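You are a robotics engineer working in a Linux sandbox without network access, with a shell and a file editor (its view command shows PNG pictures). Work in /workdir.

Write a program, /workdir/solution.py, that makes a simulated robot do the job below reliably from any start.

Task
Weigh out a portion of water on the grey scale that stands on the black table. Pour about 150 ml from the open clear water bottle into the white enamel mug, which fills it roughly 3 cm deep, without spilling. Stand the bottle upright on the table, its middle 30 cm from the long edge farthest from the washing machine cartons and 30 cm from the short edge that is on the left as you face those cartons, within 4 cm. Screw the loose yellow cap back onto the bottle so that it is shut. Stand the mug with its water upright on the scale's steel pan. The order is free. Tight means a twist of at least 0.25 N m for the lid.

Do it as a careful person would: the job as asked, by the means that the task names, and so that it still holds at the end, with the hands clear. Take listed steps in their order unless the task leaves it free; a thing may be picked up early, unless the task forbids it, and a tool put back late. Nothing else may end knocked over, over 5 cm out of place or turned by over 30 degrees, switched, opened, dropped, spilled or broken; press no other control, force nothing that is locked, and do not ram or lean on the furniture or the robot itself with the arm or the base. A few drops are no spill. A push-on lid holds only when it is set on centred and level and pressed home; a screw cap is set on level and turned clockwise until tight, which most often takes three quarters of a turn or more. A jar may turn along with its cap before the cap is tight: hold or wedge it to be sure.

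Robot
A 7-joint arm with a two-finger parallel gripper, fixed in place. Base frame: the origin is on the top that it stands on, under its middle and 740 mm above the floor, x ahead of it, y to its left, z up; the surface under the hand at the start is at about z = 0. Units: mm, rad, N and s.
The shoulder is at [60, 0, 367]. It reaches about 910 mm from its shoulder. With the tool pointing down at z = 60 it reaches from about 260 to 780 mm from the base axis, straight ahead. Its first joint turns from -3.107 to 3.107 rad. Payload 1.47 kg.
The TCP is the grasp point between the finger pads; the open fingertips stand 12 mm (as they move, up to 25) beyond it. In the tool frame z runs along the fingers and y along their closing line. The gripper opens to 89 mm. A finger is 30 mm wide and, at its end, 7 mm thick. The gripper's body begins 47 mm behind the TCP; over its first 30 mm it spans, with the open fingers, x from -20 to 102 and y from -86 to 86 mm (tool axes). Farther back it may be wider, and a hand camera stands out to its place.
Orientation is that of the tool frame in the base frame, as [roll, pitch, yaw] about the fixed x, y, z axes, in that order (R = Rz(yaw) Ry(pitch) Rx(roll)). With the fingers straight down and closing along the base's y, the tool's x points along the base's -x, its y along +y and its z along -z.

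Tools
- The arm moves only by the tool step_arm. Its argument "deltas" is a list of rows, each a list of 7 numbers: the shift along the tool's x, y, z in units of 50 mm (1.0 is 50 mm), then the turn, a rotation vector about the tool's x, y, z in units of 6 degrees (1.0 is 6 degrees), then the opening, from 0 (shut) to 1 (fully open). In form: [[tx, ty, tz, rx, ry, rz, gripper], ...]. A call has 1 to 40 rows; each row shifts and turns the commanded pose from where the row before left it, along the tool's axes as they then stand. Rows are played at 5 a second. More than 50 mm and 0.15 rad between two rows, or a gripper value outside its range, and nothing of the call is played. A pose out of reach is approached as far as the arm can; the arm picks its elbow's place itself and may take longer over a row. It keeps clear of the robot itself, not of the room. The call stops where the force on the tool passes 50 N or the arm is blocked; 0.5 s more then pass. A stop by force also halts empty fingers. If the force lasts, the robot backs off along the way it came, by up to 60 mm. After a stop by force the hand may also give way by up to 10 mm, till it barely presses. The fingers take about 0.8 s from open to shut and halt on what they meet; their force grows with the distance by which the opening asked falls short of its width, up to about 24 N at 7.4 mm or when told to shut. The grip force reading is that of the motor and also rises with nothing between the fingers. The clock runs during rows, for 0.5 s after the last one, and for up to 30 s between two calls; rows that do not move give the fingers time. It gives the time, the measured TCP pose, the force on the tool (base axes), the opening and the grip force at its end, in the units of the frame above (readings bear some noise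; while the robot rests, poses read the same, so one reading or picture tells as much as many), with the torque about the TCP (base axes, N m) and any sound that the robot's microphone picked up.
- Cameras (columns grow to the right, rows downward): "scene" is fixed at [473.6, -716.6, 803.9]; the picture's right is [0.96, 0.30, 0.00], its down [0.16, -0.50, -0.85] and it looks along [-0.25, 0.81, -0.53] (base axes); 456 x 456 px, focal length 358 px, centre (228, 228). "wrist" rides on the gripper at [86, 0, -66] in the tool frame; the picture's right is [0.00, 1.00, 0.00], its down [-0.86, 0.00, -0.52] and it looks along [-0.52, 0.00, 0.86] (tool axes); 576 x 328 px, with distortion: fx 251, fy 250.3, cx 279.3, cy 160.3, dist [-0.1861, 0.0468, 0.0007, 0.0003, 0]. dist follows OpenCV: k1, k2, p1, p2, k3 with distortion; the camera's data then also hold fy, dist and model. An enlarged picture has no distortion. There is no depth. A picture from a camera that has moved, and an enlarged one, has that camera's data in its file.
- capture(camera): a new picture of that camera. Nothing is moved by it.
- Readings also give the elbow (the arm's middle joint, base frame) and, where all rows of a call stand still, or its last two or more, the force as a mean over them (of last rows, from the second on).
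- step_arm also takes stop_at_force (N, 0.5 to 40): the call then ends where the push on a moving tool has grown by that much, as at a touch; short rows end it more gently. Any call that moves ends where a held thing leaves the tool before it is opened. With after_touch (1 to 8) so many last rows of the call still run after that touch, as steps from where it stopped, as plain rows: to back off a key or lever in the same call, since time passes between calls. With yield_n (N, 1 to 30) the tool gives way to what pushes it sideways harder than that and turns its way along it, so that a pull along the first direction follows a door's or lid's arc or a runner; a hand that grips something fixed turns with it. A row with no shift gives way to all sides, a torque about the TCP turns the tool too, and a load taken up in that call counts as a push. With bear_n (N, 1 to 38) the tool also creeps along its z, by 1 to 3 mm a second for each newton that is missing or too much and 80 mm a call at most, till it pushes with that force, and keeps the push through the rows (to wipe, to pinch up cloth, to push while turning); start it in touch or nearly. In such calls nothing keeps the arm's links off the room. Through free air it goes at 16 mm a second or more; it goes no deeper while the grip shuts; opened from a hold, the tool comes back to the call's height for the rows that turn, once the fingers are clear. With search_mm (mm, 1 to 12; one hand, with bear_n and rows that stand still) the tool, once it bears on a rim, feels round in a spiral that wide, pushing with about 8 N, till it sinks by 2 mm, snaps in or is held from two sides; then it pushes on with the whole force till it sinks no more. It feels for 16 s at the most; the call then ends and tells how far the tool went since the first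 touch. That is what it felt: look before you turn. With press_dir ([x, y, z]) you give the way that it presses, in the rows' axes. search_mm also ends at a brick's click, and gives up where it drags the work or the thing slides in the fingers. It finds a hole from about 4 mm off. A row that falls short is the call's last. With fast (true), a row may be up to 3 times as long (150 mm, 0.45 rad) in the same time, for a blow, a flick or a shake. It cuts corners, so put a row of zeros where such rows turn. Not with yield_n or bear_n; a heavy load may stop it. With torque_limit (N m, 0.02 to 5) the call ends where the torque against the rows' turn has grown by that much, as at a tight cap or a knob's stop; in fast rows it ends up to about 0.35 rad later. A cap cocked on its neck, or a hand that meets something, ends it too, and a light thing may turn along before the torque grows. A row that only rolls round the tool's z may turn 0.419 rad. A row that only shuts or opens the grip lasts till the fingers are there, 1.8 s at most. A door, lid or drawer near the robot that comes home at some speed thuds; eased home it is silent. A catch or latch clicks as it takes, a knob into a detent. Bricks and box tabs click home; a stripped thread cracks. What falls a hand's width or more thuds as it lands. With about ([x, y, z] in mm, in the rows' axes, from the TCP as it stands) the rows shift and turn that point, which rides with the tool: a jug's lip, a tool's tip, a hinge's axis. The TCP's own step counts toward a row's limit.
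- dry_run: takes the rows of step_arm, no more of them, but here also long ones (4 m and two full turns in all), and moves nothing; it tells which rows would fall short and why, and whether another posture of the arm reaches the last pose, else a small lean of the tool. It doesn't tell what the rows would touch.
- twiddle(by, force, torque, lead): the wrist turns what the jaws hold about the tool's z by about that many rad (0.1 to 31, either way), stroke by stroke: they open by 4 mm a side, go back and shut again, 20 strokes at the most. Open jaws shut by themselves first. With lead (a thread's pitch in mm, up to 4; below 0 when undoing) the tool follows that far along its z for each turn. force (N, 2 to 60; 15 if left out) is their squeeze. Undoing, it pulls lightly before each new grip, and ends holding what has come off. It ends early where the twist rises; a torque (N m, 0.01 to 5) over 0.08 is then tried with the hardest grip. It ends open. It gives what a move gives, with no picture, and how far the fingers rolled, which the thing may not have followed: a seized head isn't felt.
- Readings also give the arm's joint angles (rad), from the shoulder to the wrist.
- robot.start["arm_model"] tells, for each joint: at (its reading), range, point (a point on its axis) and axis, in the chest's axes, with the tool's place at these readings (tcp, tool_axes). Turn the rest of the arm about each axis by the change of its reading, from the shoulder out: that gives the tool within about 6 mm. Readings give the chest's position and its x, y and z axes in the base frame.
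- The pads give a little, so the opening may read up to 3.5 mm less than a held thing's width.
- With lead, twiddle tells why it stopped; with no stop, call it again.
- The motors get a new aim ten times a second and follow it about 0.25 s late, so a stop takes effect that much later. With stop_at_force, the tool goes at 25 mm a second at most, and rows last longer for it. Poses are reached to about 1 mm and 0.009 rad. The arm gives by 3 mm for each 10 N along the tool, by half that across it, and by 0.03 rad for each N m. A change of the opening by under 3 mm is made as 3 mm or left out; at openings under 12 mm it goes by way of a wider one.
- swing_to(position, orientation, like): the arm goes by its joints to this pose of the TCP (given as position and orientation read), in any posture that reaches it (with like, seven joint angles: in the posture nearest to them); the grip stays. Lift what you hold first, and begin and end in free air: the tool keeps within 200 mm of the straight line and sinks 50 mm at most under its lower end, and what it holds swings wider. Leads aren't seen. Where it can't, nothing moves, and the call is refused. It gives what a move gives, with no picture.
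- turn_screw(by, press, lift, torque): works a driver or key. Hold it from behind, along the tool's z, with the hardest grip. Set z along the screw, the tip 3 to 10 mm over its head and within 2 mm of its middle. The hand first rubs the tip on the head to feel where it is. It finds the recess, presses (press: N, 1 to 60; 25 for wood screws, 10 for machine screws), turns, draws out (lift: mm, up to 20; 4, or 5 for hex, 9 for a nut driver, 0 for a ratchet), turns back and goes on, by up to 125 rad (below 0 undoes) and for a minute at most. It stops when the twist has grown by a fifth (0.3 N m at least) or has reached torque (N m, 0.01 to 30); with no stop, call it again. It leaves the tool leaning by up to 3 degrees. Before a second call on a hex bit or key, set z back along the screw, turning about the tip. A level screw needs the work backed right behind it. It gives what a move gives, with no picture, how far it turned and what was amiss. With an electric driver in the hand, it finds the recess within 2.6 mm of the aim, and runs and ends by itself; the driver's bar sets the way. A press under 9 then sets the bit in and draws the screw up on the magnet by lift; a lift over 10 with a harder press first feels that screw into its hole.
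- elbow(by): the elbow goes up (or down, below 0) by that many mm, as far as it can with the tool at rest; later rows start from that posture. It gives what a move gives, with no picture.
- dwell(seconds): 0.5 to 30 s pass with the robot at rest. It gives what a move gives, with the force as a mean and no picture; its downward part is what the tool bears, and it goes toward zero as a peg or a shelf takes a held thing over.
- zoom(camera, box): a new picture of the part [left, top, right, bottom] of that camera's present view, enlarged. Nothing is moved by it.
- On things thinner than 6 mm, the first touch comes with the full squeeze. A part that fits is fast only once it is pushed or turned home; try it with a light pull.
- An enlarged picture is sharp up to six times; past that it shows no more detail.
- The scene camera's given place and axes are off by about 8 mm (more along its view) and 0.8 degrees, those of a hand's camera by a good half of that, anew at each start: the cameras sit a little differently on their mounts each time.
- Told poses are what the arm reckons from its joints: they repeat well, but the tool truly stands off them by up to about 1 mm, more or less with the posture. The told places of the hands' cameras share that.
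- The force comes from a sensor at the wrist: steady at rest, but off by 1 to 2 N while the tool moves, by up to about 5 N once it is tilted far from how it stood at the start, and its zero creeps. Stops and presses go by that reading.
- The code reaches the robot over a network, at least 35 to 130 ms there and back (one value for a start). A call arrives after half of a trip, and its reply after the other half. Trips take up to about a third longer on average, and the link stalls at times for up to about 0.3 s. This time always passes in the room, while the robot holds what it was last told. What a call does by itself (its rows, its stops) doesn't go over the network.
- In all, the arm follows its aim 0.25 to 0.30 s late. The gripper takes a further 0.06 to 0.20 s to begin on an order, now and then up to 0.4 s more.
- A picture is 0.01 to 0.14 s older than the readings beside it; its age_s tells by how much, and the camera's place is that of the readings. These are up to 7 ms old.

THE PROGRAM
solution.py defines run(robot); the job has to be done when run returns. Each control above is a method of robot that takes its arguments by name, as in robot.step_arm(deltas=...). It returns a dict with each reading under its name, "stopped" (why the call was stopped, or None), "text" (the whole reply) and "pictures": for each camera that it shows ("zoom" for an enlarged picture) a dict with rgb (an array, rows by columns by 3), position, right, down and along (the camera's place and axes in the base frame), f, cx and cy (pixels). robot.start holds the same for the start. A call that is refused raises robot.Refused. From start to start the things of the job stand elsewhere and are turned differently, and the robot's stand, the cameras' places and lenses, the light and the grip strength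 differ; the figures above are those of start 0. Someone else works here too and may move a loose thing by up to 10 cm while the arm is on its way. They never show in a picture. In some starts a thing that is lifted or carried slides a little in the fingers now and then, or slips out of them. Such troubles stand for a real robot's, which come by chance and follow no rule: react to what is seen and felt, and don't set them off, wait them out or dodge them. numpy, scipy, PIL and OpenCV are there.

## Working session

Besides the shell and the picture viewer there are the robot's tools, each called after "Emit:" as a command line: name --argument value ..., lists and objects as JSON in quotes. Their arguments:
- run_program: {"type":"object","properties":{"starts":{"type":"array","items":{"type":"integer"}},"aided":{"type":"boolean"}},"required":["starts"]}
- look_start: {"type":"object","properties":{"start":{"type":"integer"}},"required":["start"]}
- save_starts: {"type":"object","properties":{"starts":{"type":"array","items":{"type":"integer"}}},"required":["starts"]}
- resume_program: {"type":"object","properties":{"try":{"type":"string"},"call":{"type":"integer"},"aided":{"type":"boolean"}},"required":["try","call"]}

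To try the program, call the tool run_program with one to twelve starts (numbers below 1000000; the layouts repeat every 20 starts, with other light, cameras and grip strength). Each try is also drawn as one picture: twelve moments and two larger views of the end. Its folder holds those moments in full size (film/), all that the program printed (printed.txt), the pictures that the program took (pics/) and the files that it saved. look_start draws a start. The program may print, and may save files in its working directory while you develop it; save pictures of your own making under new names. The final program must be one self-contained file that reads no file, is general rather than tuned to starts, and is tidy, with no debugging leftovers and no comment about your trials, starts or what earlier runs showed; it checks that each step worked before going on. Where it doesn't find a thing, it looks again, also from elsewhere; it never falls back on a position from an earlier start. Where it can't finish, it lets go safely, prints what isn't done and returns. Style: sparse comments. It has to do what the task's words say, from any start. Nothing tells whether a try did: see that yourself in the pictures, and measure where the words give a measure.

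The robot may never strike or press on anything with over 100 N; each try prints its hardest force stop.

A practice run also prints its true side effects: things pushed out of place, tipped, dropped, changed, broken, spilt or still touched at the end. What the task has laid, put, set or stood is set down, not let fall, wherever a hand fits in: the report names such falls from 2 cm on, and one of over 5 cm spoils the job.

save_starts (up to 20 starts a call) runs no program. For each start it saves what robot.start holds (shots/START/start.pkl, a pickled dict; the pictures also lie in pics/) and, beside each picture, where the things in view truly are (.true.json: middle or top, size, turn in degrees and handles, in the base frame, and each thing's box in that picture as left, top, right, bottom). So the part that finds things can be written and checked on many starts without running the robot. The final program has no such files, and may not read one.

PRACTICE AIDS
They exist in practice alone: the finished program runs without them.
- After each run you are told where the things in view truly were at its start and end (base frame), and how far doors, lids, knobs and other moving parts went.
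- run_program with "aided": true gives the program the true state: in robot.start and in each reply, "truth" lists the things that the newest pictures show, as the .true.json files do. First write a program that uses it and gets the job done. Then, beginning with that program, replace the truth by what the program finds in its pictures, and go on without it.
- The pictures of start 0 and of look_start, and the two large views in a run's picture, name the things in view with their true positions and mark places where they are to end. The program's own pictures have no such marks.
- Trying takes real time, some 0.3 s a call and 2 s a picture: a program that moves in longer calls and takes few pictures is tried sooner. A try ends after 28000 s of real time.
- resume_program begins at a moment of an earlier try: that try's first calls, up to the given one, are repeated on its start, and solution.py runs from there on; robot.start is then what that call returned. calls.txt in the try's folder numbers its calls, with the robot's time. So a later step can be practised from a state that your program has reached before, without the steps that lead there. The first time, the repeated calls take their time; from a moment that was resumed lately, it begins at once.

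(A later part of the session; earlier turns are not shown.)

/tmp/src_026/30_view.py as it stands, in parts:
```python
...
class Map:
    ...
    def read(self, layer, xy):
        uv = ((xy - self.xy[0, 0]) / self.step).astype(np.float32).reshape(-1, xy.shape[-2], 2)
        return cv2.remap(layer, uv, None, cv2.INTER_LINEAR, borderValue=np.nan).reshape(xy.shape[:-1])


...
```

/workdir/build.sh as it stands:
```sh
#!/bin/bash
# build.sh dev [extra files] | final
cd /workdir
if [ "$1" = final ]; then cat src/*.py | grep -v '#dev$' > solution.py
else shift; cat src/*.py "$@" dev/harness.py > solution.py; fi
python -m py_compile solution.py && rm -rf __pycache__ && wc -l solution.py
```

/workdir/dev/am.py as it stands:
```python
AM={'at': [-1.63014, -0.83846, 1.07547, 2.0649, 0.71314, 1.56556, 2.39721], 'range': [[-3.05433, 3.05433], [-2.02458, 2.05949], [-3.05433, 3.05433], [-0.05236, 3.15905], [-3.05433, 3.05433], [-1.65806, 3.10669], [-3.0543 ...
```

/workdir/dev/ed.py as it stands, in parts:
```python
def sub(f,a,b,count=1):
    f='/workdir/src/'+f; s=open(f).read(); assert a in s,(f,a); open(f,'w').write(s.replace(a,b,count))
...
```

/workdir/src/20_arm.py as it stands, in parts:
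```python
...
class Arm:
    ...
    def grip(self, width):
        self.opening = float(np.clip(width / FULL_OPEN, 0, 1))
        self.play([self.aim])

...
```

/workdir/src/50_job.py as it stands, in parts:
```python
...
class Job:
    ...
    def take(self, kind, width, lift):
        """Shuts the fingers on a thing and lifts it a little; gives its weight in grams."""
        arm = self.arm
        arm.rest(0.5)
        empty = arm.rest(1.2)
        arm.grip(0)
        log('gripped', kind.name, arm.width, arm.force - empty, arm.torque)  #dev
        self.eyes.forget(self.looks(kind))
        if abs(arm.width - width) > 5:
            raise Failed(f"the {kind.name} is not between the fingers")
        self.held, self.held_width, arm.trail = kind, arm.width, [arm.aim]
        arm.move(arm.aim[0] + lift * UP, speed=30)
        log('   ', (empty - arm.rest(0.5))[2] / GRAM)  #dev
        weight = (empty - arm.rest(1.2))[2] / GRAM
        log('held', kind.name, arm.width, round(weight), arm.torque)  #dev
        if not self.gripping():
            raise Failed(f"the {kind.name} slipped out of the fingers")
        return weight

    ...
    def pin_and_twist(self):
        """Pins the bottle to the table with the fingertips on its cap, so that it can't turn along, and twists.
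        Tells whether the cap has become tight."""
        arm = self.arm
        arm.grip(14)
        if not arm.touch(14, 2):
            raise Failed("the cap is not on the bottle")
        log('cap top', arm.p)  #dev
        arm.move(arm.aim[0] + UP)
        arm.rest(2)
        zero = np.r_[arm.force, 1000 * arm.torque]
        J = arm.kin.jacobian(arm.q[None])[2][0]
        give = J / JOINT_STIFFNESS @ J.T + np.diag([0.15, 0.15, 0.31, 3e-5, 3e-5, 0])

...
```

```bash
cd /workdir; cat dev/harness.py dev/ed.py dev/sm.sh dev/mk.py dev/lib.py dev/res.py dev/x3.py; cut -c1-300 dev/rooms.py; ls runs | tail -20
```

```text
import pickle as _pk
_LOG = []
_ROBOT = [None]
np.set_printoptions(precision=2, suppress=True, linewidth=200)
def log(*a):
    with open('log.txt', 'a') as f:
        print(*a, file=f)
def keep(name, im):
    _LOG.append(name)
    cv2.imwrite(f'keep_{name}_{len(_LOG):02d}.png', np.nan_to_num(im).clip(0, 255).astype(np.uint8)[..., ::-1])
_run = run
def run(robot):
    import traceback
    if "STATE" in globals(): robot.start["arm_model"] = AM
    try:
        _run(robot)
    except Exception:
        log(traceback.format_exc()); print(traceback.format_exc()[-300:])
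_KINDS = {k: globals()[k] for k in ('CAP', 'RING', 'CAPPED', 'MUG', 'MUG_ON_PAN')}
_NAME = {v: k for k, v in _KINDS.items()}
def snap(job):
    if job.room is None: return
    r, e = job.room, job.eyes
    state = dict(job={k: v for k, v in vars(job).items() if k not in ('arm', 'eyes', 'room', 'plan', 'held')},
                 room={k: v for k, v in vars(r).items() if k != 'place'}, place={_NAME[k]: v for k, v in r.place.items()},
                 mount=e.mount, sightings=e.sightings, stays=[(_NAME.get(k), v) for k, v in e.stays], opening=job.arm.opening)
    _pk.dump(state, open(f'state_{job.arm.clock:07.1f}.pkl', 'wb'))
def restore(job):
    if 'STATE' not in globals(): return
    s = _pk.loads(STATE); vars(job).update(s['job'])
    job.room = Room(None, None); vars(job.room).update(s['room']); job.room.place = {_KINDS[k]: v for k, v in s['place'].items()}
    job.plan = Planner(job.arm, job.room); e = job.eyes
    e.mount[:] = s['mount']; e.sightings = s['sightings']; e.stays = [(_KINDS.get(k), v) for k, v in s['stays']]
    job.arm.opening = s['opening']
    if 'after_restore' in globals(): after_restore(job)
def sub(f,a,b,count=1):
    f='/workdir/src/'+f; s=open(f).read(); assert a in s,(f,a); open(f,'w').write(s.replace(a,b,count))
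def between(f,a,b,new):
    f='/workdir/src/'+f; s=open(f).read(); i=s.index(a); j=s.index(b,i); open(f,'w').write(s[:i]+new+s[j:])
H,K,A,V,F,E,P,J='00_head.py','10_kin.py','20_arm.py','30_view.py','31_find.py','35_eyes.py','40_plan.py','50_job.py'
#!/bin/bash
# sm.sh run [extra regex]: compact summary
for d in $(ls -d /workdir/runs/$1* | sort -t t -k3 -n); do echo "== $(basename $d)"; grep -E "^(TROUBLE|END|approach|peek failed|swing|Traceback|slid|twists|${2:-XXXX})" $d/log.txt | sed -e 's/array//g' -e 's/  */ /g' | cut -c1-${W:-150} | head -${N:-24}
echo "poured: $(grep '^poured' $d/log.txt | awk '{printf "%s/%s ", $2, $4}') taps $(grep -c '^tap' $d/log.txt) $(grep '^tap' $d/log.txt | tail -1)"; done
import sys, cv2, numpy as np, glob
# mk.py run cols width numbers-or-files...  -> /tmp/m.png
run,cols,W=sys.argv[1],int(sys.argv[2]),int(sys.argv[3])
d=glob.glob(f'/workdir/runs/{run}*')[0]
ims=[]
for a in sys.argv[4:]:
    f=glob.glob(f'{d}/pics/{int(a):03d}_*.png')[0] if a.isdigit() else glob.glob(f'{d}/{a}')[0]
    m=cv2.imread(f); m=cv2.resize(m,(W,int(m.shape[0]*W/m.shape[1])),interpolation=cv2.INTER_AREA)
    cv2.putText(m,a[-12:],(3,12),0,0.4,(0,255,255)); ims.append(m)
H=max(i.shape[0] for i in ims)
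ims=[cv2.copyMakeBorder(i,0,H-i.shape[0]+2,0,2,cv2.BORDER_CONSTANT) for i in ims]
while len(ims)%cols: ims.append(np.zeros_like(ims[0]))
cv2.imwrite('/tmp/m.png',np.vstack([np.hstack(ims[r:r+cols]) for r in range(0,len(ims),cols)]))
import glob, sys, time, json, pickle
for f in sorted(glob.glob('/workdir/src/*.py')): exec(compile(open(f).read(),f,'exec'))
np.set_printoptions(precision=2,suppress=True,linewidth=160)
def loadpic(f):
    c=json.load(open(f.replace('.png','.json'))); c['rgb']=cv2.imread(f)[...,::-1].copy(); return c
def save(f,im): cv2.imwrite(f,np.ascontiguousarray(np.clip(np.nan_to_num(im),0,255).astype(np.uint8)[...,::-1]))
def rundir(i): return f'/workdir/runs/{"021" if i<10 else "022"}_start{i}'
def survey_views(i,mount=None):
    mount=np.zeros(7) if mount is None else mount
    return [View(loadpic(f),mount) for f in sorted(glob.glob(rundir(i)+'/pics/*_wrist.png'))[1:]]
def tile(ims,cols):
    ims=[np.dstack([m]*3) if m.ndim==2 else m for m in ims]
    H=max(m.shape[0] for m in ims); W=max(m.shape[1] for m in ims)
    ims=[np.pad(np.nan_to_num(m),((0,H-m.shape[0]+2),(0,W-m.shape[1]+2),(0,0))) for m in ims]
    while len(ims)%cols: ims.append(np.zeros_like(ims[0]))
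    return np.vstack([np.hstack(ims[r:r+cols]) for r in range(0,len(ims),cols)])
def TR(i):
    T={}
    for c in ('scene','wrist'):
        for t in json.load(open(f'/workdir/shots/{i}/pics/000_{c}.true.json'))['things']: T[t['name']]=t
    return T
def START(i): return pickle.load(open(f'/workdir/shots/{i}/start.pkl','rb'))
class FakeArm:
    def __init__(s,i):
        st=START(i); s.kin=Kinematics(st['arm_model'],np.array(st['chest position'])); s.q=np.array([0,-0.6,0,2.07,0,0.96,0.])
def true_room(i):
    T=TR(i); tb,sc=pickle.load(open(f'/workdir/dev/tb/tb{i}.pkl','rb'))
    r=Room(tb,sc); m=T['enamel mug']; r.handle=np.radians(m['yaw'])
    r.place={RING:np.array(T['water bottle']['centre'][:2]),MUG:np.array(m['centre'][:2])-16*heading(r.handle),CAP:np.array(T['lid']['centre'][:2]) if 'lid' in T else to_base(tb,(240,-180))}
    r.clutter=[prism(to_base(tb,(-480,-110)),0,125,(100,200),12,tb[2])]
    return r
def log(*a): print(*a)
def keep(*a): pass
def run_views(d,mount,kind='wrist'): return [View(loadpic(f),mount) for f in sorted(glob.glob(f'/workdir/runs/{d}/pics/*_{kind}.png'))]
import re
def last_mount(d,k=-1):
    l=[x for x in open(glob.glob(f'/workdir/runs/{d}*')[0]+'/log.txt') if x.startswith('  mount')][k]
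    v=[float(x) for x in re.findall(r'-?\d+\.\d*(?:e-?\d+)?',l)][:7]; return np.r_[v[:3],np.radians(v[3:6]),v[6]]
def pic(d,n,w=88.8): return View(loadpic(glob.glob(f'/workdir/runs/{d}*/pics/{n:03d}_*.png')[0]),last_mount(d),w)
def posed(v):
    class A: pass
    a=A(); a.R=v.told_axes@CAMERA_AXES.T; a.p=v.told-a.R@CAMERA; a.width=v.width; return a
# res.py run clock [extra files]: builds a solution that resumes from the last state saved up to that time
import sys, glob, os
d=glob.glob(f'/workdir/runs/{sys.argv[1]}*')[0]; t=float(sys.argv[2])
f=[x for x in sorted(glob.glob(d+'/state_*.pkl')) if float(x[-11:-4])<=t+0.6][-1]; at=float(f[-11:-4])
call=[l.split() for l in open(d+'/calls.txt') if l[0].isdigit() and float(l.split()[1])<=at+0.05][-1]
open('/tmp/state.py','w').write('\nSTATE='+repr(open(f,'rb').read())+'\n')
os.system('/workdir/build.sh dev dev/am.py /tmp/state.py '+' '.join(sys.argv[3:])); print(os.path.basename(d),at,call)


NAMES={'mug':'enamel mug','bottle':'water bottle','cap':'lid'}
def truth_job(robot):
    job=Job(robot); arm=job.arm
    T={x['name']:x for x in robot.start['truth']}
    def miss(r): return sum(norm(np.array(T[n]['centre'][:2])-r[2][k]) for k,n in enumerate(('enamel mug','water bottle')) if n in T)
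    r=min(ROOMS,key=miss); room=job.room=Room(np.array(r[0]),np.array(r[1])); room.handle=r[3]
    room.place={k:np.array(x) for k,x in zip((MUG,RING,CAP),r[2])}
    room.clutter=[prism(to_base(room.table,(-480,-110)),0,125,(100,200),12,room.table[2])]
    job.plan=Planner(arm,room)
    def true(kind,cam='wrist'):
        return {x['name']:x for x in robot.capture(camera=cam)['truth']}.get(NAMES[kind.name])
    def see(kind,guess=None,reach=0):
        t=true(kind)
        if t is None or t['tilt']>20: return None
        xy=np.array(t['centre'][:2])
        if kind is MUG: room.handle=np.radians(t['yaw']); xy=xy-16*heading(room.handle)
        d=norm(xy-room.place[kind]); room.place[kind]=xy; return d
    job.see=see; job.gone=lambda kind: False; job.true=true; job.check_grip=lambda: None
    return job
def run(robot):
    job=truth_job(robot); arm=job.arm; room=job.room
    def bottle():
        c=job.take_bottle(lambda: job.plan.bottle_grips(job.room.place[RING],CARRY_Z)); arm.rest(8); job.let_go()
    def mug():
        job.mug_to_scale()
    def cap():
        lean,offset=job.take_cap(); t0=arm.clock
        c=job.go(job.plan.views(RING,room.place[RING],[np.degrees(lean)],[30]),'x'); arm.rest(10)
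        if arm.width<20: raise Failed('late %.0f'%(arm.clock-t0))
        job.let_go()
    for kind,f in ((MUG,mug),(RING,bottle),(CAP,cap),(CAP,cap),(MUG,mug)):
        try: job.see(kind); f()
        except Failed as t:
            arm.rest(2); x=job.true(kind) or job.true(kind,'scene')
            log('LOST',kind.name,str(t)[:40],arm.p,x and (x['centre'],x['tilt'],x['yaw']),round(arm.clock))
            if not x or x['tilt']>20: return
            job.room.place[kind]=np.array(x['centre'][:2])
            job.let_go()
ROOMS=[[[248.0, 301.0, -0.0105], [254.0, 413.0, -0.0131], [[368.1, 61.1], [573.0, 250.0], [490.0, 120.0]], 1.449, [460.5, -48.5, 391.1]], [[199.0, 301.0, -0.0052], [196.0, 448.0, 0.0], [[292.0, 108.6], [659.0, 149.0], [440.0, 120.0]], 1.117, [459.2, -58.7, 371.8]], [[255.0, -441.0, 1.5656], [192.0, 
033_start32
033_start33
033_start34
033_start35
033_start36
033_start37
033_start38
033_start39
033_start40
033_start41
033_start43
033_start44
034_start0
034_start13
034_start14
034_start15
034_start17
034_start18
034_start19
034_start36
```

```bash
cd /workdir; grep -nE "^(cap top|  press|twists|stroke|tap)" runs/034_start19/log.txt | sed -e 's/  */ /g' | cut -c1-170 | head -70
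```

```text
127:tap [ 0.3 0.3 -6.3]
128:stroke [549.4 349.7 232. ] [-0.14 0.07 0.03] [-1. -0.6 5.4] 31.3
132:cap top [548.8 348.8 243.6]
133: press 3 [548.3 348.2 243.7] [-0.27 -0.09] 14.3 [ -0.4 -0. 2.4 -50. -80. -10. ]
134: press 5 [548.1 348.4 243.6] [ 0.3 -0.25] 14.3 [ -0.6 -0.2 6.2 -30. -40. 0. ]
135: press 12 [548. 348.4 243.4] [ 0.05 -0.2 ] 14.3 [ -0.2 -0.2 11.7 -20. -110. -10. ]
136: press 20 [548. 348.3 243.3] [ 0.3 -0.02] 14.3 [ -1.2 -0.2 19.1 -30. -30. -10. ]
137: press 27 [547.9 348.3 242.9] [0.17 0.01] 15.0 [ 0.4 0.6 25.5 -50. -120. -10. ]
138: press 34 [546.4 351.3 241.6] [ 0.55 -0.07] 12.2 [ 0. 2. 32.7 60. -10. -70. ]
139: press 41 [546.3 351.8 241.3] [0.13 0.42] 12.9 [ 0.8 3.5 37.6 110. -140. 10. ]
140: press 42 [545.9 351.1 235.9] [0.08 0.33] 31.3 [ 2. 2.8 35.2 60. -210. 0. ]
141: press 28 [546.3 352.4 241.9] [0.66 0.28] 0.0 [ 0.7 0.4 33.8 -180. 20. -40. ]
142: press 14 [546.4 352.2 241.3] [ 0.41 -0.04] 13.3 [ 0.9 0.8 15.8 -60. -100. -10. ]
143:twists [0] True
147:cap top [548.7 349.2 243.7]
148: press 3 [548.2 349.1 243.5] [-0.17 -0.26] 14.3 [ -0.6 -0.1 2. 30. -30. -10. ]
149: press 5 [548. 348.9 243.4] [ 0.02 -0.09] 14.3 [ -0.5 -0.2 6.2 30. -30. 0. ]
150: press 12 [547.8 348.9 243.3] [0.27 0.1 ] 14.3 [-0.2 -0.2 10.8 0. 0. 0. ]
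151: press 19 [548. 348.8 243. ] [-0.13 0.06] 14.3 [ 0. 0.2 18.8 -10. -20. -10. ]
152: press 27 [547.6 348.3 242.8] [0.19 0.38] 15.0 [ 0.2 0. 26.1 10. -10. -10. ]
153: press 34 [548.1 348. 240.8] [-0.04 0.14] 13.3 [ 0.3 -0.6 32.5 20. -60. 10. ]
154: press 40 [547.9 347.7 239.7] [ 0.13 -0.06] 19.0 [ 0.3 -0.3 37.9 30. -10. 20. ]
155: press 42 [547.8 347.4 239.5] [-0.06 0.49] 18.7 [ 0.8 -0.8 41.1 100. -30. 0. ]
156: press 42 [548.1 347.5 241.2] [-0.16 0.61] 7.5 [ -0.9 -1. 43. 0. -100. 40. ]
157: press 42 [547. 346.4 234.7] [-0.15 0.52] 33.7 [ 1.8 1.1 34.2 90. -140. 0. ]
158: press 28 [547.4 346.7 236.2] [-0.04 0.5 ] 29.6 [ -1.2 -1.2 34.9 -10. -90. 0. ]
159: press 14 [547.7 346.4 240.8] [0.19 0.47] 12.2 [ -1.1 -1.1 17.3 120. 60. 10. ]
160:twists [0 4 0] True
164:cap top [549. 349.1 243.2]
165: press 3 [548.1 348.9 243.2] [-0.14 -0.13] 13.9 [ -0.1 0.1 2.3 -40. 20. 0. ]
166: press 5 [548.1 348.9 243.1] [-0.01 0.02] 13.9 [ -0.3 -0.2 6.1 -30. 40. -10. ]
167: press 12 [547.9 349. 243. ] [-0.22 -0.08] 13.9 [ 0.9 0.4 10.3 20. -60. 0. ]
168: press 18 [548. 348.7 242.8] [0.11 0.24] 14.3 [ -0.2 0.1 18.1 10. 40. -10. ]
169: press 26 [548.2 348.9 242.6] [0.1 0.05] 14.3 [ -0.9 -0.4 26.7 -50. 10. -20. ]
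170: press 35 [547.9 349. 242.5] [ 0.05 -0.2 ] 15.0 [ 0.1 0.5 33.2 0. -40. -10. ]
171: press 41 [548.2 349. 242.5] [ 0.02 -0.09] 12.9 [ -0.2 -0. 40.7 -40. 10. 0. ]
172: press 42 [548.4 348.7 241.5] [-0.15 0.3 ] 20.4 [ -0.8 -0.9 41.7 -20. 20. 10. ]
173: press 28 [548.1 348.7 242.4] [-0.25 0.18] 12.2 [ 1. 0.4 29.8 0. -80. 10. ]
174: press 14 [548.1 348.6 242.6] [-0.12 0.08] 12.2 [ 0.7 0.7 14.9 -10. 0. -10. ]
175:twists [1] True
179:cap top [548. 348.8 243.2]
180: press 3 [547.5 348.5 243.1] [-0.09 -0.12] 13.6 [ 0.7 0.2 2.1 50. -20. 0. ]
181: press 5 [547.6 348.2 243. ] [ 0.01 -0.02] 13.6 [ 0.5 0.7 4.7 30. -40. 0. ]
182: press 9 [547.9 348.6 242.8] [0.14 0.13] 13.6 [ -0.3 0.2 9.4 0. 10. -10. ]
183: press 17 [547.9 348.6 242.6] [0.11 0.24] 13.6 [ -0.3 0.1 16.6 -40. -20. -10. ]
184: press 25 [547.8 348.8 242.6] [ 0.3 -0.02] 13.9 [ 0.2 0.5 24.9 -60. -10. -20. ]
185: press 33 [547.8 349. 242.5] [ 0.22 -0.16] 14.3 [ 0.2 0.2 32.1 -60. 0. 0. ]
186: press 40 [547.7 349. 242.3] [ 0.19 -0.28] 15.0 [ 0.3 0.3 39.2 -50. -80. -10. ]
187: press 42 [548.3 348.7 241.6] [-0.12 0.08] 19.7 [ -0. -0.3 40.8 -150. -60. 20. ]
188: press 42 [548.3 348.4 242.4] [-0.28 0.33] 12.2 [ -0.4 0.5 43.2 -80. -110. -20. ]
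189: press 42 [547.9 348.7 242.2] [0.13 0.07] 12.2 [ 0.6 -0.1 41.4 -20. -40. 30. ]
190: press 42 [548.5 348.6 242.2] [-0.32 0.32] 12.2 [ -1.2 -0.3 43.4 -100. -80. -20. ]
191: press 42 [548.2 348.6 242.1] [-0.05 0.57] 12.2 [ -0.4 -0.4 42. -180. -50. 30. ]
192: press 42 [548.2 348.8 242. ] [0.02 0.23] 12.2 [ -0.8 -0.2 42. -90. -80. 30. ]
193: press 42 [548.2 348.7 241.9] [0.01 0.27] 12.2 [ -0.2 0.4 41.6 -90. -50. 30. ]
194: press 42 [548. 348.7 241.9] [-0.21 0.19] 12.2 [ 1.6 0.9 41.2 -50. -170. 30. ]
195: press 42 [548.5 348.7 241.7] [0.07 0.38] 12.2 [ -0.6 0.2 41.8 -160. -20. 30. ]
196: press 42 [548.7 348.6 241.6] [-0.18 0.48] 12.2 [ 0.2 0.2 42. -130. -130. 40. ]
197: press 42 [548.6 348.9 241.5] [-0.15 0.19] 12.2 [ 0. 0.3 42.2 -50. -60. 150. ]
198: press 42 [548.5 348.8 241.5] [0.11 0.44] 12.2 [ -0. -0.5 42. -110. -50. 220. ]
199: press 42 [548.2 348.8 241.4] [0.17 0.26] 12.2 [ 1. 1. 41.6 -70. -70. 270. ]
200: press 42 [548.2 349. 241.4] [0.2 0.13] 11.9 [ 1.4 0.7 41.8 -60. -40. 310. ]
201: press 42 [548.4 349. 241.4] [-0.03 -0. ] 11.6 [ 0.4 0.4 41. 0. -110. 360. ]
202: press 42 [548.7 349. 241.3] [ 0.21 -0.01] 11.6 [ -0.2 0.2 42.8 -30. 20. 370. ]
203: press 28 [548.8 348.9 241.5] [-0.21 -0.1 ] 11.2 [ 0.6 0.8 27.9 30. -70. 160. ]
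204: press 14 [548.5 348.6 241.6] [0.21 0.1 ] 11.2 [ 0.7 0.6 14.8 30. -40. 0. ]
205:twists [ 2 -2 3 -2 3 3 3 3 3 4 15 22 27 31 36 37] True
```

```bash
cd /workdir; grep -nE "^(cap top|  press|twists|stroke|tap)" runs/034_start0/log.txt | sed -e 's/  */ /g' | cut -c1-170 | head -40
```

```text
119:tap [-0.1 -0.2 -0.7]
121:tap [-0. 0.4 -0.5]
123:tap [ 1.7 0.7 -7. ]
124:stroke [550.4 401.5 230.6] [-0.07 0.05 0.03] [-1. 0. 5.8] 31.7
128:cap top [551.3 402.8 243. ]
129: press 3 [550.6 402.1 243.1] [-0.15 -0.19] 13.7 [ 0.5 -0.3 2.4 -20. 0. 0. ]
130: press 5 [550.8 401.9 242.9] [-0.09 -0.08] 13.7 [-0.2 -0.1 5.4 0. 20. 0. ]
131: press 11 [550.7 401.9 242.8] [0.12 0.03] 13.7 [ -0.3 -0.4 10.2 -30. 40. 0. ]
132: press 18 [550.6 401.6 242.6] [-0.1 0.18] 13.7 [ 0.8 0.5 17.6 0. 0. 0. ]
133: press 26 [550.9 401.9 242.5] [-0.13 0.23] 13.9 [-0.7 -0.5 25.8 0. 40. 0. ]
134: press 34 [550.5 401.9 242.4] [0.05 0.14] 14.4 [ 0.6 0.3 32. 40. 0. 0. ]
135: press 40 [550.8 401.8 240.7] [-0.25 0.09] 25.9 [ -0.3 -0.3 40.4 30. -10. 10. ]
136: press 28 [550.8 402.2 242.6] [0.09 0.08] 10.8 [-0.2 -0.3 28.7 30. 80. 0. ]
137: press 14 [550.8 402.1 242.8] [-0.29 -0.07] 10.3 [ 0.3 0.3 15.6 40. -40. 0. ]
138:twists [] True
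142:cap top [550. 402.4 243.3]
143: press 3 [550.1 402.2 243.1] [ 0. -0.24] 13.9 [ 0.1 0.5 2.3 30. 0. -10. ]
144: press 5 [550.1 402.4 243. ] [ 0.1 -0.18] 13.9 [-0.1 -0.2 5.3 10. 0. 0. ]
145: press 11 [550.1 402.1 242.9] [0.12 0.03] 13.9 [ -0.1 0.2 9.9 30. 0. -10. ]
146: press 18 [550.2 401.9 242.7] [0.01 0.44] 13.9 [ -0.4 -0.1 18. -10. 10. -10. ]
147: press 26 [550. 402.3 242.6] [0.08 0.09] 14.4 [ 0.1 -0.1 24.4 10. -20. 0. ]
148: press 32 [549.8 402.3 242.3] [0.08 0.09] 14.9 [ 0.4 -0.1 32.2 0. -40. 0. ]
149: press 40 [549.9 402.3 242.2] [ 0.01 -0.02] 12.0 [ -0.3 -0.2 40. 0. -20. -10. ]
150: press 42 [550.2 402. 242.2] [-0.14 0.35] 12.5 [-0.7 0.1 41.8 20. 0. 30. ]
151: press 42 [550.2 402.2 242.1] [-0.15 0.59] 12.5 [ -0.8 -1.2 43.2 -50. -10. 30. ]
152: press 42 [550.1 402. 242. ] [-0.25 0.7 ] 12.5 [ 0.3 -0.3 41.8 10. -70. 10. ]
153: press 42 [550.1 401.5 242.1] [-0.14 1.01] 12.7 [ -1. 0.4 41.8 -10. -30. 30. ]
154: press 42 [550.1 401.6 242. ] [-0.41 0.98] 12.7 [ -0.3 -0.2 42. -70. -70. 30. ]
155: press 42 [549.6 401.9 241.9] [0. 0.76] 12.5 [ 0.3 -0.1 41.4 50. -90. 20. ]
156: press 42 [549.6 401.7 241.8] [0.13 0.93] 12.7 [ -0.1 0.3 42.6 -20. -110. 20. ]
157: press 42 [550. 402.2 241.6] [0.07 0.82] 12.5 [ -0.7 -0.5 42.2 -110. -70. 30. ]
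158: press 42 [549.8 401.9 241.5] [-0.26 0.74] 12.5 [ 0.9 1.8 41.2 -50. -190. 20. ]
159: press 42 [549.6 402.4 241.4] [0.12 0.62] 12.5 [ 0.4 0.3 41.9 -80. -100. 30. ]
160: press 42 [550.1 402.5 241.3] [0.16 0.57] 12.5 [ -1. 0.1 42. -100. -50. 30. ]
161: press 42 [549.9 402.6 241.2] [-0.24 0.33] 12.0 [ 0.9 0.9 41.6 -80. -160. 30. ]
162: press 42 [550. 402.6 241.1] [0.23 0.36] 12.0 [ -0.1 0.4 42.2 -80. -50. 30. ]
163: press 42 [550. 402.5 241.1] [-0.09 0.39] 12.0 [ 0.6 0.9 41.9 -120. -90. 30. ]
164: press 42 [550.4 402. 241.1] [-0.21 0.69] 12.0 [ 0.7 1.5 41.2 -130. -50. 160. ]
165: press 42 [550.3 402.9 241. ] [0.1 0.17] 12.0 [ -0.2 -1. 42.4 -120. 0. 220. ]
166: press 42 [550.1 402.6 241. ] [-0.08 0.13] 12.0 [ 1.1 1.1 40.6 0. -90. 250. ]
```

```bash
cd /workdir; cat dev/e5.py dev/e6.py dev/e7.py | cut -c1-220; ls runs | head -40 | tr '\n' ' '
```

```text
def run(robot):
    A=Arm(robot); A.g=0
    def st(o,tag):
        T=truth(o); l=T['lid']; b=T['water bottle']
        print(tag,o['position'],o['joint angles'][6],'w',o['gripper_width'],'F',o['contact_force'],'T',o['wrist_torque'],'lid',l['centre'],l['yaw'],l['tilt'],'bot',b['centre'][:2],b['yaw'],b['tilt'],(o['stopped'] or '')[
    def regrip():
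        robot.step_arm(deltas=[[0,0,0,0,0,0,0.5]])
        o=robot.step_arm(deltas=[[0,0,0,0,0,-3.9,0.5]]*8); st(o,'back')
        o=robot.step_arm(deltas=[[0,0,0,0,0,0,0]]); st(o,'shut')
    for k in range(3):
        o=robot.step_arm(deltas=[[0,0,0,0,0,2,0]]*4,bear_n=5,torque_limit=0.15); st(o,'turn')
    regrip()
    for k in range(4):
        o=robot.step_arm(deltas=[[0,0,0,0,0,2,0]]*4,bear_n=5,torque_limit=0.15); st(o,'turn')
    regrip()
    for N in (10,15,20,25,30):
        o=robot.step_arm(deltas=[[0,0,0,0,0,0,0]]*8,bear_n=N); st(o,'bear%d'%N)
        for k in range(2):
            o=robot.step_arm(deltas=[[0,0,0,0,0,0.5,0]]*5,bear_n=N); st(o,'tight')
    print(o['text'])
    zs(robot,[573,250,215],38)
    o=robot.step_arm(deltas=[[0,0,0,0,0,0,0.6],[0,0,-1,0,0,0,0.6]]); st(o,'end')
    zs(robot,[573,250,215],38)
def run(robot):
    A=Arm(robot); A.g=0
    def st(o,tag):
        A.take(o)
        T=truth(o); l=T['lid']; b=T['water bottle']
        print(tag,o['position'],o['joint angles'][6],'w',o['gripper_width'],'F',o['contact_force'],'T',o['wrist_torque'],'lid',l['centre'],l['yaw'],l['tilt'],'bot',b['centre'][:2],b['yaw'],'rel',(l['yaw']-b['yaw']+180)%3
    o=robot.step_arm(deltas=[[0,0,0,0,0,0,0.5],[0,0,-0.6,0,0,0,0.5]]+[[0,0,0,0,0,-3.9,0.5]]*10); st(o,'up')
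    c=np.array(truth(o)['lid']['centre'][:2])
    A.grip(0.2); A.take(robot.dwell(seconds=.5)); R=frame([0,0,-1],A.R[:,0])
    A.go([*c,248],R); A.take(robot.dwell(seconds=.5)); A.go([*c,248],R); A.take(robot.dwell(seconds=.5))
    st(A.go([*c,235],R,v=1.5,stop_at_force=3),'touch')
    zs(robot,[573,250,215],38)
    g=0.2
    for N in (10,20,30,38):
        d=A.R.T@np.r_[c-A.p[:2],0]/50
        o=robot.step_arm(deltas=[[d[0]/4,d[1]/4,0,0,0,0,g]]*4+[[0,0,0,0,0,0,g]]*3,bear_n=N); st(o,'bear%d'%N)
    for k in range(8):
        d=A.R.T@np.r_[c-A.p[:2],0]/50
        o=robot.step_arm(deltas=[[d[0]/8,d[1]/8,0,0,0,0.4,g]]*4,bear_n=38); st(o,'tight')
    zs(robot,[573,250,215],38)
    o=robot.step_arm(deltas=[[0,0,-.2,0,0,0,g]]*4); st(o,'end')
    zs(robot,[573,250,215],38)
G=0.16
def run(robot):
    A=Arm(robot); g=A.g=G; LOG=[]; K=Kin(AM)
    c=np.array(truth(robot.start)['lid']['centre'][:2]); R=frame([0,0,-1],A.R[:,0])
    A.grip(g,2); A.take(robot.dwell(seconds=.5))
    for k in range(2): A.go([*c,246],R); A.take(robot.dwell(seconds=.5))
    A.go([*c,235],R,v=1.5,stop_at_force=2)
    A.take(robot.step_arm(deltas=[[0,0,-0.02,0,0,0,g]])); o=A.take(robot.dwell(seconds=2))
    F0=np.array(o['mean force']); T0=np.array(o['wrist_torque']); cmd=A.p.copy(); Rc=A.R.copy()
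    _,_,J=K.jac(o['joint angles']); J=J*np.array([300,300,300,1,1,1])[:,None]
    C=J@np.diag(1e-3/np.array([1400,1400,700,720,500,1000,1000]))@J.T+np.diag([.15,.15,.31,3e-5,3e-5,0])
    def step(d,turn=0,n=2):
        nonlocal cmd,Rc
        rows=[]
        for k in range(n):
            rv=Rc.T@d[3:]/n+[0,0,turn/n]
            rows.append([*map(float,Rc.T@d[:3]/50/n),*map(float,np.degrees(rv)/6),g]); Rc=Rc@Rot.from_rotvec(rv).as_matrix()
        cmd=cmd+d[:3]
        o=A.take(robot.step_arm(deltas=rows+[[0,0,0,0,0,0,g]]*(0 if turn else 2)))
        F=np.array(o.get('mean force',o['contact_force']))-F0; T=(np.array(o['wrist_torque'])-T0)*1000
        N=F[2]+4; cop=np.array([-A.p[2]*F[0]-T[1],-A.p[2]*F[1]+T[0]])/N
        t=truth(o); l=t['lid']; b=t['water bottle']
        print('turn' if turn else 'pres',o['position'],np.degrees(A.R[:2,2]).round(1),'w',o['gripper_width'],'F',F.round(1),'T',T.round(),'lid',l['centre'][:2],l['yaw'],l['tilt'],'rel',(l['yaw']-b['yaw']+180)%360-180,(o[
        LOG.append((cmd.copy(),Rc.copy(),A.p,A.R,F,T,o['joint angles']))
        return np.r_[F,T]
    def fix(W,N):
        e=W-[0,0,N,0,0,W[5]]
        d=C@(e*[.7,.7,1,.7,.7,0]); d[3:5]+=e[3:5]*3e-5; d[5]=0
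        return d
    W=step(np.array([0,0,-1.,0,0,0]))
    for Nt in (5,12,20,28,36,42,42,42): W=step(fix(W,Nt))
    for k in range(12): W=step(fix(W,42),0.07,2)
    pickle.dump(LOG,open('log.pkl','wb'))
    for Nt in (28,14,0): W=step(fix(W,Nt))
    step(np.array([0,0,20.,0,0,0]))
002_start1 003_start0 004_start2 005_start5 006_start7 007_start8 008_start9 009_start13 010_start16 011_start17 012_start18 013_start0 014_start0 015_start0 016_start0 017_start0 018_start0 019_start0 020_start0 021_start0 021_start1 021_start2 021_start3 021_start4 021_start5 021_start6 021_start7 021_start8 021_start9 022_start10 022_start11 022_start12 022_start13 022_start14 022_start15 022_start16 022_start17 022_start18 022_start19 023_start0 
```

```bash
cd /workdir; ls runs/034_start19/state*; cat > /tmp/e.py <<'EOF'
exec(open('/workdir/dev/ed.py').read())
sub(J,"        arm.grip(14)\n","        arm.grip(0)\n")
EOF
python /tmp/e.py; grep -n STEP runs/034_start19/log.txt; python dev/res.py 034_start19 480
```

```text
runs/034_start19/state_00109.1.pkl
runs/034_start19/state_00187.7.pkl
runs/034_start19/state_00197.1.pkl
runs/034_start19/state_00375.6.pkl
runs/034_start19/state_00437.4.pkl
1:STEP finding the things, and all that follows 0
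30:STEP standing the mug on the scale 109
56:STEP reading the scale 188
58:STEP pouring the portion 197
110:STEP setting the cap on 376
1975 solution.py
034_start19 437.4 ['315', '437.4', 's', 'step_arm']
```

Emit:
resume_program --try "034_start19" --call 315

```text
start 19: the program ran to its end; ended at 507 s after 68 calls; force stops 0; side effects: none; picture: runs/035_start19/film.png
truly, at the start (base frame, mm): water bottle middle [715.0, 109.0, 107.0], turned -86.0 degrees; enamel mug middle [265.0, 196.0, 40.0], turned -21.0 degrees; packing table top [250.0, 245.0, 0.0], turned 180.0 degrees; shop scale pan top [250.0, 546.0, 98.0], turned 0.0 degrees; lid middle [490.0, 70.0, 7.0], turned 180.0 degrees
truly, at the end (base frame, mm): water bottle middle [548.0, 348.0, 107.0], turned -73.0 degrees; enamel mug middle [257.0, 533.0, 138.0], turned 71.0 degrees; packing table top [250.0, 245.0, 0.0], turned 180.0 degrees; shop scale pan top [250.0, 546.0, 98.0], turned 0.0 degrees; shop scale middle [250.0, 530.0, 204.0], turned 0.0 degrees; shop scale tare button middle [310.0, 380.0, 65.0], slid to -0.0 (shut 0.0, open 2.0); lid middle [548.0, 348.0, 210.0], turned -65.0 degrees
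truly, parts that move: orange gun brake knob turns from 0 (shut) to 180 (open) degrees: 0 at the start, 0 to 0 on the way, 0 at the end; orange gun hub turns from 0 (shut) to 360 (open) degrees: -0 at the start, -0 to -0 on the way, -0 at the end; shop scale tare button slides from 0 (shut) to 2 (open) mm: -0 at the start, -0 to -0 on the way, -0 at the end
```

```bash
cd /workdir; grep -nE "^(cap top|  press|twists|stroke|tap|END)" runs/035_start19/log.txt | sed -e 's/  */ /g' | cut -c1-170 | head -70
```

```text
9:cap top [548.8 348.9 242.9]
10: press 3 [548.2 348.6 242.9] [0.11 0.04] 0.0 [-0.2 -0.1 2.2 10. 0. 0. ]
11: press 5 [548.2 348.6 242.8] [-0.14 0.02] 0.0 [ 0.2 0.1 5.3 0. -50. -10. ]
12: press 11 [548.3 348.5 242.7] [0.05 0.14] 0.0 [ -1. -0.2 10.5 -20. 40. -10. ]
13: press 18 [548.1 348.6 242.6] [-0.1 -0.16] 0.0 [ 0.5 0.7 16.9 40. -70. -10. ]
14: press 25 [548.1 348.6 242.4] [ 0.14 -0.02] 0.0 [ -0.2 -0.1 24.6 20. 0. -10. ]
15: press 33 [548.1 348.7 242.1] [0.1 0.16] 0.0 [ -0.7 -1. 33.1 -20. 40. 0. ]
16: press 41 [548. 348.6 242.1] [0.32 0.01] 0.0 [ -0.2 0.2 40. -10. 30. -10. ]
17: press 42 [548.1 348.7 241.9] [-0.16 0.09] 0.0 [ 0.5 0.1 42.4 0. -60. 30. ]
18: press 42 [548. 348.3 241.9] [-0.08 0.78] 0.0 [ 0.6 1. 41. 30. 0. 30. ]
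19: press 42 [548.2 348.7 241.8] [-0.3 0.64] 0.0 [ 0.3 -0.2 42.3 -50. -80. 30. ]
20: press 42 [548.6 348.7 241.7] [-0.27 0.5 ] 0.0 [ -1.1 -0.1 42.8 -30. -40. 30. ]
21: press 42 [548.4 348.7 241.6] [-0.15 0.82] 0.0 [ -0.5 -0. 41.3 -60. -70. 30. ]
22: press 42 [548.2 348.4 241.4] [-0.02 0.52] 0.0 [ -0.2 1. 42.1 0. -110. 30. ]
23: press 42 [548. 348.5 241.4] [0.11 0.62] 0.0 [ 0.7 0.9 40.7 -50. -130. 30. ]
24: press 42 [548. 348.6 241.3] [0.29 0.74] 0.0 [ 0.6 0.4 42.2 -50. -80. 30. ]
25: press 42 [548.1 348.7 241.2] [0.19 0.64] 0.0 [ 0.4 0.2 42. -70. -100. 30. ]
26: press 42 [548.3 348.5 241.1] [0.21 0.7 ] 0.0 [ 0.3 0.5 41.1 -70. -80. 30. ]
27: press 42 [548.3 348.9 241. ] [0.18 0.32] 0.0 [ 0.3 0.4 42.4 -60. -30. 40. ]
28: press 42 [548.6 348.7 240.9] [-0.08 0.4 ] 0.0 [ -0.4 0.2 42.1 -170. -20. -10. ]
29: press 42 [548.3 348.6 240.9] [-0.05 0.52] 0.0 [ 1.5 0.8 41.4 -170. -60. 30. ]
30: press 42 [548.3 349.1 240.9] [-0.01 0.23] 0.0 [ 1.2 0.8 41.7 -30. -20. 30. ]
31: press 42 [548.6 348.9 240.9] [-0.32 0.4 ] 0.0 [ 0.8 1.6 41.7 -120. 0. 30. ]
32: press 42 [549.1 348.9 240.5] [-0.39 0.34] 0.0 [ -1.1 0.4 42.4 -150. 20. 170. ]
33: press 42 [549. 349.4 240.4] [-0.51 -0.01] 0.0 [ -0.2 -0.8 41.9 0. 0. 230. ]
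34: press 42 [548.7 348.8 240.4] [-0.18 0.35] 0.0 [ 1.6 0.9 41.8 -40. 20. 270. ]
35: press 42 [549.3 348.9 240.4] [-0.57 0.39] 0.0 [ -0.4 -0.2 42. -60. 10. 320. ]
36: press 42 [549.4 348.8 240.4] [-0.31 0.39] 0.0 [ 0. -0. 41.7 -60. 10. 310. ]
37: press 28 [549.2 348.9 240.5] [-0.29 0.13] 0.0 [ 1. 0.1 29.6 -10. -10. 140. ]
38: press 14 [549. 348.8 240.7] [0.13 0.07] 0.0 [ 0.5 0.3 14.2 -40. -50. 10. ]
39:twists [ 3 3 3 3 3 3 3 3 3 3 4 -1 3 3 3 17 23 27 32 31] True
48:END 507 [] []
```

```bash
cd /workdir; ls runs/030_start9 | head -20; cat runs/030_start9/printed.txt | head; grep -E "^(STEP|TROUBLE|gripped|held|down|END)" runs/030_start9/log.txt | cut -c1-200; sed -n 105,125p runs/030_start9/calls.txt
```

```text
calls.txt
film
film.png
log.txt
pics
printed.txt
solution.py
Not done: standing the mug on the scale; reading the scale; pouring the portion; setting the cap on; screwing the cap on; tightening the cap; standing the bottle at its place - because the mug was not found
STEP finding the things, and all that follows 0
STEP standing the mug on the scale 130
gripped mug 8.7 [-0.44 -0.15  1.09] [0.04 0.3  0.02]
held mug 8.4 163 [ 0.01 -0.03 -0.01]
TROUBLE stopped in row 8: the held thing left the tool; the commanded pose is now the measured one 170 [512.5  57.1 185.4] 0.0
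TROUBLE the mug was not found 386 [ -24.9 -215.3  344.7] 44.4
TROUBLE the mug was not found 584 [ -38.  -265.5  345.1] 44.4
TROUBLE the mug was not found 781 [291.9  19.3 344.6] 44.4
TROUBLE the mug was not found 974 [-122.  -120.4  345.6] 44.4
TROUBLE the mug was not found 1189 [-121.3 -120.1  344.9] 44.4
TROUBLE the mug was not found 1398 [-121.7 -311.1  344.8] 44.4
END 1400 ['standing the mug on the scale', 'reading the scale', 'pouring the portion', 'setting the cap on', 'screwing the cap on', 'tightening the cap', 'standing the bottle at its place'] ['stopped 
105 152.9 s zoom
106 155.6 s step_arm
107 155.7 s capture
108 158.2 s step_arm
109 158.3 s capture
110 159.4 s dwell
111 161.2 s dwell
112 162.6 s step_arm
113 164.2 s step_arm
114 165.3 s dwell
115 167.1 s dwell
116 169.2 s step_arm
117 170.2 s dwell
118 171.4 s dwell
119 172.8 s step_arm
120 174.4 s step_arm
121 176.0 s swing_to
122 178.2 s swing_to
123 179.6 s swing_to
124 180.7 s dwell
125 180.8 s capture
```

```bash
cd /workdir; ls runs/030_start9/pics/*.png | sed -n 30,75p | xargs -n1 basename | tr '\n' ' '; grep -n -A30 "^TROUBLE stopped" runs/030_start9/log.txt | cut -c1-170; cat runs/031_start9/log.txt | cut -c1-200 | tail -8; cat runs/033_start41/log.txt | cut -c1-200 | tail -8
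```

```text
1012_wrist.png 1013_zoom.png 1014_zoom.png 101_zoom.png 1021_wrist.png 1025_wrist.png 1028_wrist.png 1031_wrist.png 1034_wrist.png 1037_wrist.png 1040_wrist.png 1043_wrist.png 1046_wrist.png 1049_wrist.png 104_wrist.png 1052_wrist.png 1055_wrist.png 105_zoom.png 1061_wrist.png 1066_wrist.png 1067_zoom.png 1068_zoom.png 1072_wrist.png 1073_zoom.png 1074_zoom.png 1079_wrist.png 1080_zoom.png 1081_zoom.png 1090_wrist.png 1091_zoom.png 1096_wrist.png 1100_wrist.png 110_wrist.png 1110_wrist.png 1111_zoom.png 1114_wrist.png 1115_zoom.png 1119_wrist.png 111_zoom.png 1120_zoom.png 1121_zoom.png 1124_wrist.png 1125_zoom.png 1130_wrist.png 1131_zoom.png 1136_wrist.png 40:TROUBLE stopped in row 8: the held thing left the tool; the commanded pose is now the measured one 170 [512.5  57.1 185.4] 0.0
41-locate cap [209.8  29.9] 0.55 [210.07  30.35   6.  ] (15.78, 0.98, 90)
42-  mount [-4.55 -0.75 -1.35] [-0.05 -0.15  0.36] -0.0 miss [0.17 0.31] [209.88  30.  ]
43-locate bottle [258.9 145.4] 0.35 [257.13 146.64 200.  ] (16.21, 0.91, 58)
44-  mount [-4.81 -1.42 -1.  ] [-0.12 -0.12  0.39] 0.0002 miss [-0.37  0.16] [257.89 146.15]
45-locate mug [471.8  52.9] 0.17 None (41.57, 0.34, 90)
46-locate mug [471.8  52.9] 0.08 None (41.57, 0.34, 90)
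47-locate mug [471.8  52.9] 0.23 None (41.57, 0.34, 90)
48-locate mug [471.8  52.9] 0.07 None (41.57, 0.34, 90)
49-locate mug [471.8  52.9] 0.2 None (41.56, 0.24, 90)
50-guesses mug [([594.0, 20.0], 0.33), ([254.0, 136.0], 0.13), ([254.0, -60.0], 0.13), ([224.0, 196.0], 0.11)]
51-locate mug [593.5  20.5] 0.15 None (38.82, 0.29, 90)
52-locate mug [593.5  20.5] 0.08 None (38.82, 0.29, 90)
53-locate mug [593.5  20.5] 0.2 None (39.14, 0.28, 90)
54-locate mug [593.5  20.5] 0.09 None (39.14, 0.28, 90)
55-locate mug [253.5 -59.5] 0.17 None (39.14, 0.28, 90)
56-locate mug [253.5 -59.5] 0.12 None (39.14, 0.28, 90)
57-locate mug [253.5 -59.5] 0.16 None (41.09, 0.26, 90)
58-swing refused 2 [ 1.48 -0.55  0.03  1.82  0.02  1.54 -0.02] [ 1.82 -0.6   0.    2.08  0.    0.95  0.  ] [ 72.1 349.5 610.3] [-44.03 417.23 610.  ]
59-swing refused 1 [ 1.48 -0.55  0.03  1.82  0.02  1.54 -0.02] [ 1.65 -0.58  0.02  1.95  0.01  1.24 -0.01] [ 72.1 349.5 610.3] [ 19.79 392.65 607.66]
60-swing refused 0 [ 1.5  -0.56  0.06  1.89  0.05  1.39 -0.04] [ 1.65 -0.58  0.02  1.95  0.01  1.24 -0.01] [ 47.7 372.8 608.3] [ 19.79 392.65 607.66]
61-guesses mug [([591.0, 23.0], 0.36), ([246.0, -62.0], 0.14), ([-122.0, -214.0], 0.13), ([248.0, 140.0], 0.12)]
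62-locate mug [591.  23.] 0.16 None (38.87, 0.27, 90)
63-locate mug [591.  23.] 0.1 None (38.87, 0.27, 90)
64-locate mug [591.  23.] 0.2 None (39.13, 0.31, 90)
65-locate mug [591.  23.] 0.07 None (39.13, 0.31, 90)
66-locate mug [246. -62.] 0.15 None (39.13, 0.31, 90)
67-locate mug [246. -62.] 0.06 None (39.13, 0.31, 90)
68-locate mug [246. -62.] 0.18 None (39.13, 0.31, 90)
69-locate mug [246. -62.] 0.06 None (39.13, 0.31, 90)
70-TROUBLE the mug was not found 386 [ -24.9 -215.3  344.7] 44.4
    stop: stopped in row 8: the held thing left the tool; the commanded pose is now the measured one [512.5  55.8 164.1]
held cap 31.2 10 [-0.04  0.05 -0.01]
    stop: stopped in row 22: the force on the tool changed by as much as was asked; the commanded pose now lies on the r [440.3 120.2  27. ]
cap offset [ 0.06  0.   26.7 ] [440.2 120.   26.7] 0.0
gripped cap 31.6 [-0.05 -0.03  0.12] [-0.01  0.03 -0.01]
    32.619775739041806
held cap 31.6 37 [-0.05  0.02 -0.01]
swing stopped the held thing left the tool; the commanded pose is now the measured one
LOST cap late 16 [658.8 148.7 294.6] ([568.0, 156.0, 7.0], 180, 62.0) 218
```

```bash
cd /workdir; grep -H "^LOST" runs/03[1-3]*/log.txt | sed -e 's/runs.//' -e 's/.log.txt//' -e 's/  */ /g' | cut -c1-170; ls -d runs/03[1-3]* | wc -l; grep -H "^TROUBLE" runs/02[4-9]*/log.txt runs/03[04]*/log.txt | grep -E "left the tool|slipped|not in the hand" | sed -e 's/runs.//' -e 's/.log.txt//' -e 's/  */ /g' -e 's/the commanded pose is now the measured one//'| cut -c1-170
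```

```text
032_start20:LOST cap stopped in row 8: the held thing left the tool; the commande [488.2 119.9 188.3] ([489.0, 119.0, 7.0], 0, 177.0) 131
032_start23:LOST mug the mug is not between the fingers [328.5 38. 82.9] ([398.0, 90.0, 40.0], 0, 74.0) 27
032_start25:LOST mug stopped in row 5: the held thing left the tool; the commande [ 550.9 -146.5 149.3] ([526.0, -154.0, 40.0], 0, -164.0) 30
032_start25:LOST cap stopped in row 18: the held thing left the tool; the command [240.4 -55.8 54.5] ([240.0, -56.0, 7.0], 0, -53.0) 134
032_start30:LOST mug the mug is not between the fingers [427. 207.7 81.7] ([348.0, 265.0, 40.0], 0, 112.0) 20
033_start34:LOST cap stopped in row 10: the held thing left t [489.9 68.6 153. ] ([489.0, 68.0, 7.0], 0, 174.0) 230
033_start35:LOST mug the mug is not between the fingers [602.7 -17.1 81.8] ([676.0, 68.0, 40.0], 0, 44.0) 22
033_start36:LOST bottle stopped in row 8: the held thing left th [193.6 239.2 216. ] ([191.0, 239.0, 110.0], 1, -133.0) 79
033_start39:LOST cap the held thing left the tool; the comman [491.4 70.5 264.8] ([513.0, -135.0, 7.0], 0, -174.0) 223
033_start41:LOST cap late 16 [658.8 148.7 294.6] ([568.0, 156.0, 7.0], 180, 62.0) 218
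033_start43:LOST mug stopped in row 6: the held thing left th [328.8 37.6 164.8] ([324.0, 64.0, 40.0], 0, 67.0) 33
033_start43:LOST mug the mug is not between the fingers [345.2 18.8 82. ] ([258.0, 84.0, 40.0], 0, 66.0) 241
033_start44:LOST mug the mug is not between the fingers [176.5 419.4 187.2] ([124.0, 505.0, 145.0], 0, 63.0) 257
25
026_start3:TROUBLE stopped in row 10: the held thing left the tool;  165 [328. 40.4 214.1] 0.0
026_start3:TROUBLE stopped in row 6: the held thing left the tool;  460 [489.3 69.9 141.7] 0.0
030_start10:TROUBLE stopped in row 3: the held thing left the tool;  514 [547.5 394. 248.8] 14.0
030_start9:TROUBLE stopped in row 8: the held thing left the tool;  170 [512.5 57.1 185.4] 0.0
034_start15:TROUBLE the mug is not in the hand 165 [504.5 -3.8 96.3] 7.9
```

```bash
cd /workdir; ls runs/030_start9/pics/*_wrist.png | xargs -n1 basename | sort -n | sed -n 28,62p | tr '\n' ' '
```

```text
154_wrist.png 158_wrist.png 165_wrist.png 171_wrist.png 178_wrist.png 181_wrist.png 184_wrist.png 187_wrist.png 191_wrist.png 194_wrist.png 197_wrist.png 200_wrist.png 205_wrist.png 208_wrist.png 211_wrist.png 215_wrist.png 220_wrist.png 226_wrist.png 233_wrist.png 240_wrist.png 250_wrist.png 259_wrist.png 264_wrist.png 267_wrist.png 270_wrist.png 273_wrist.png 276_wrist.png 279_wrist.png 283_wrist.png 286_wrist.png 289_wrist.png 292_wrist.png 295_wrist.png 301_wrist.png 306_wrist.png 
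```

```bash
cd /workdir; python dev/mk.py 030_start9 2 576 215 220 226 233 191 194
```

```text
(no output)
```

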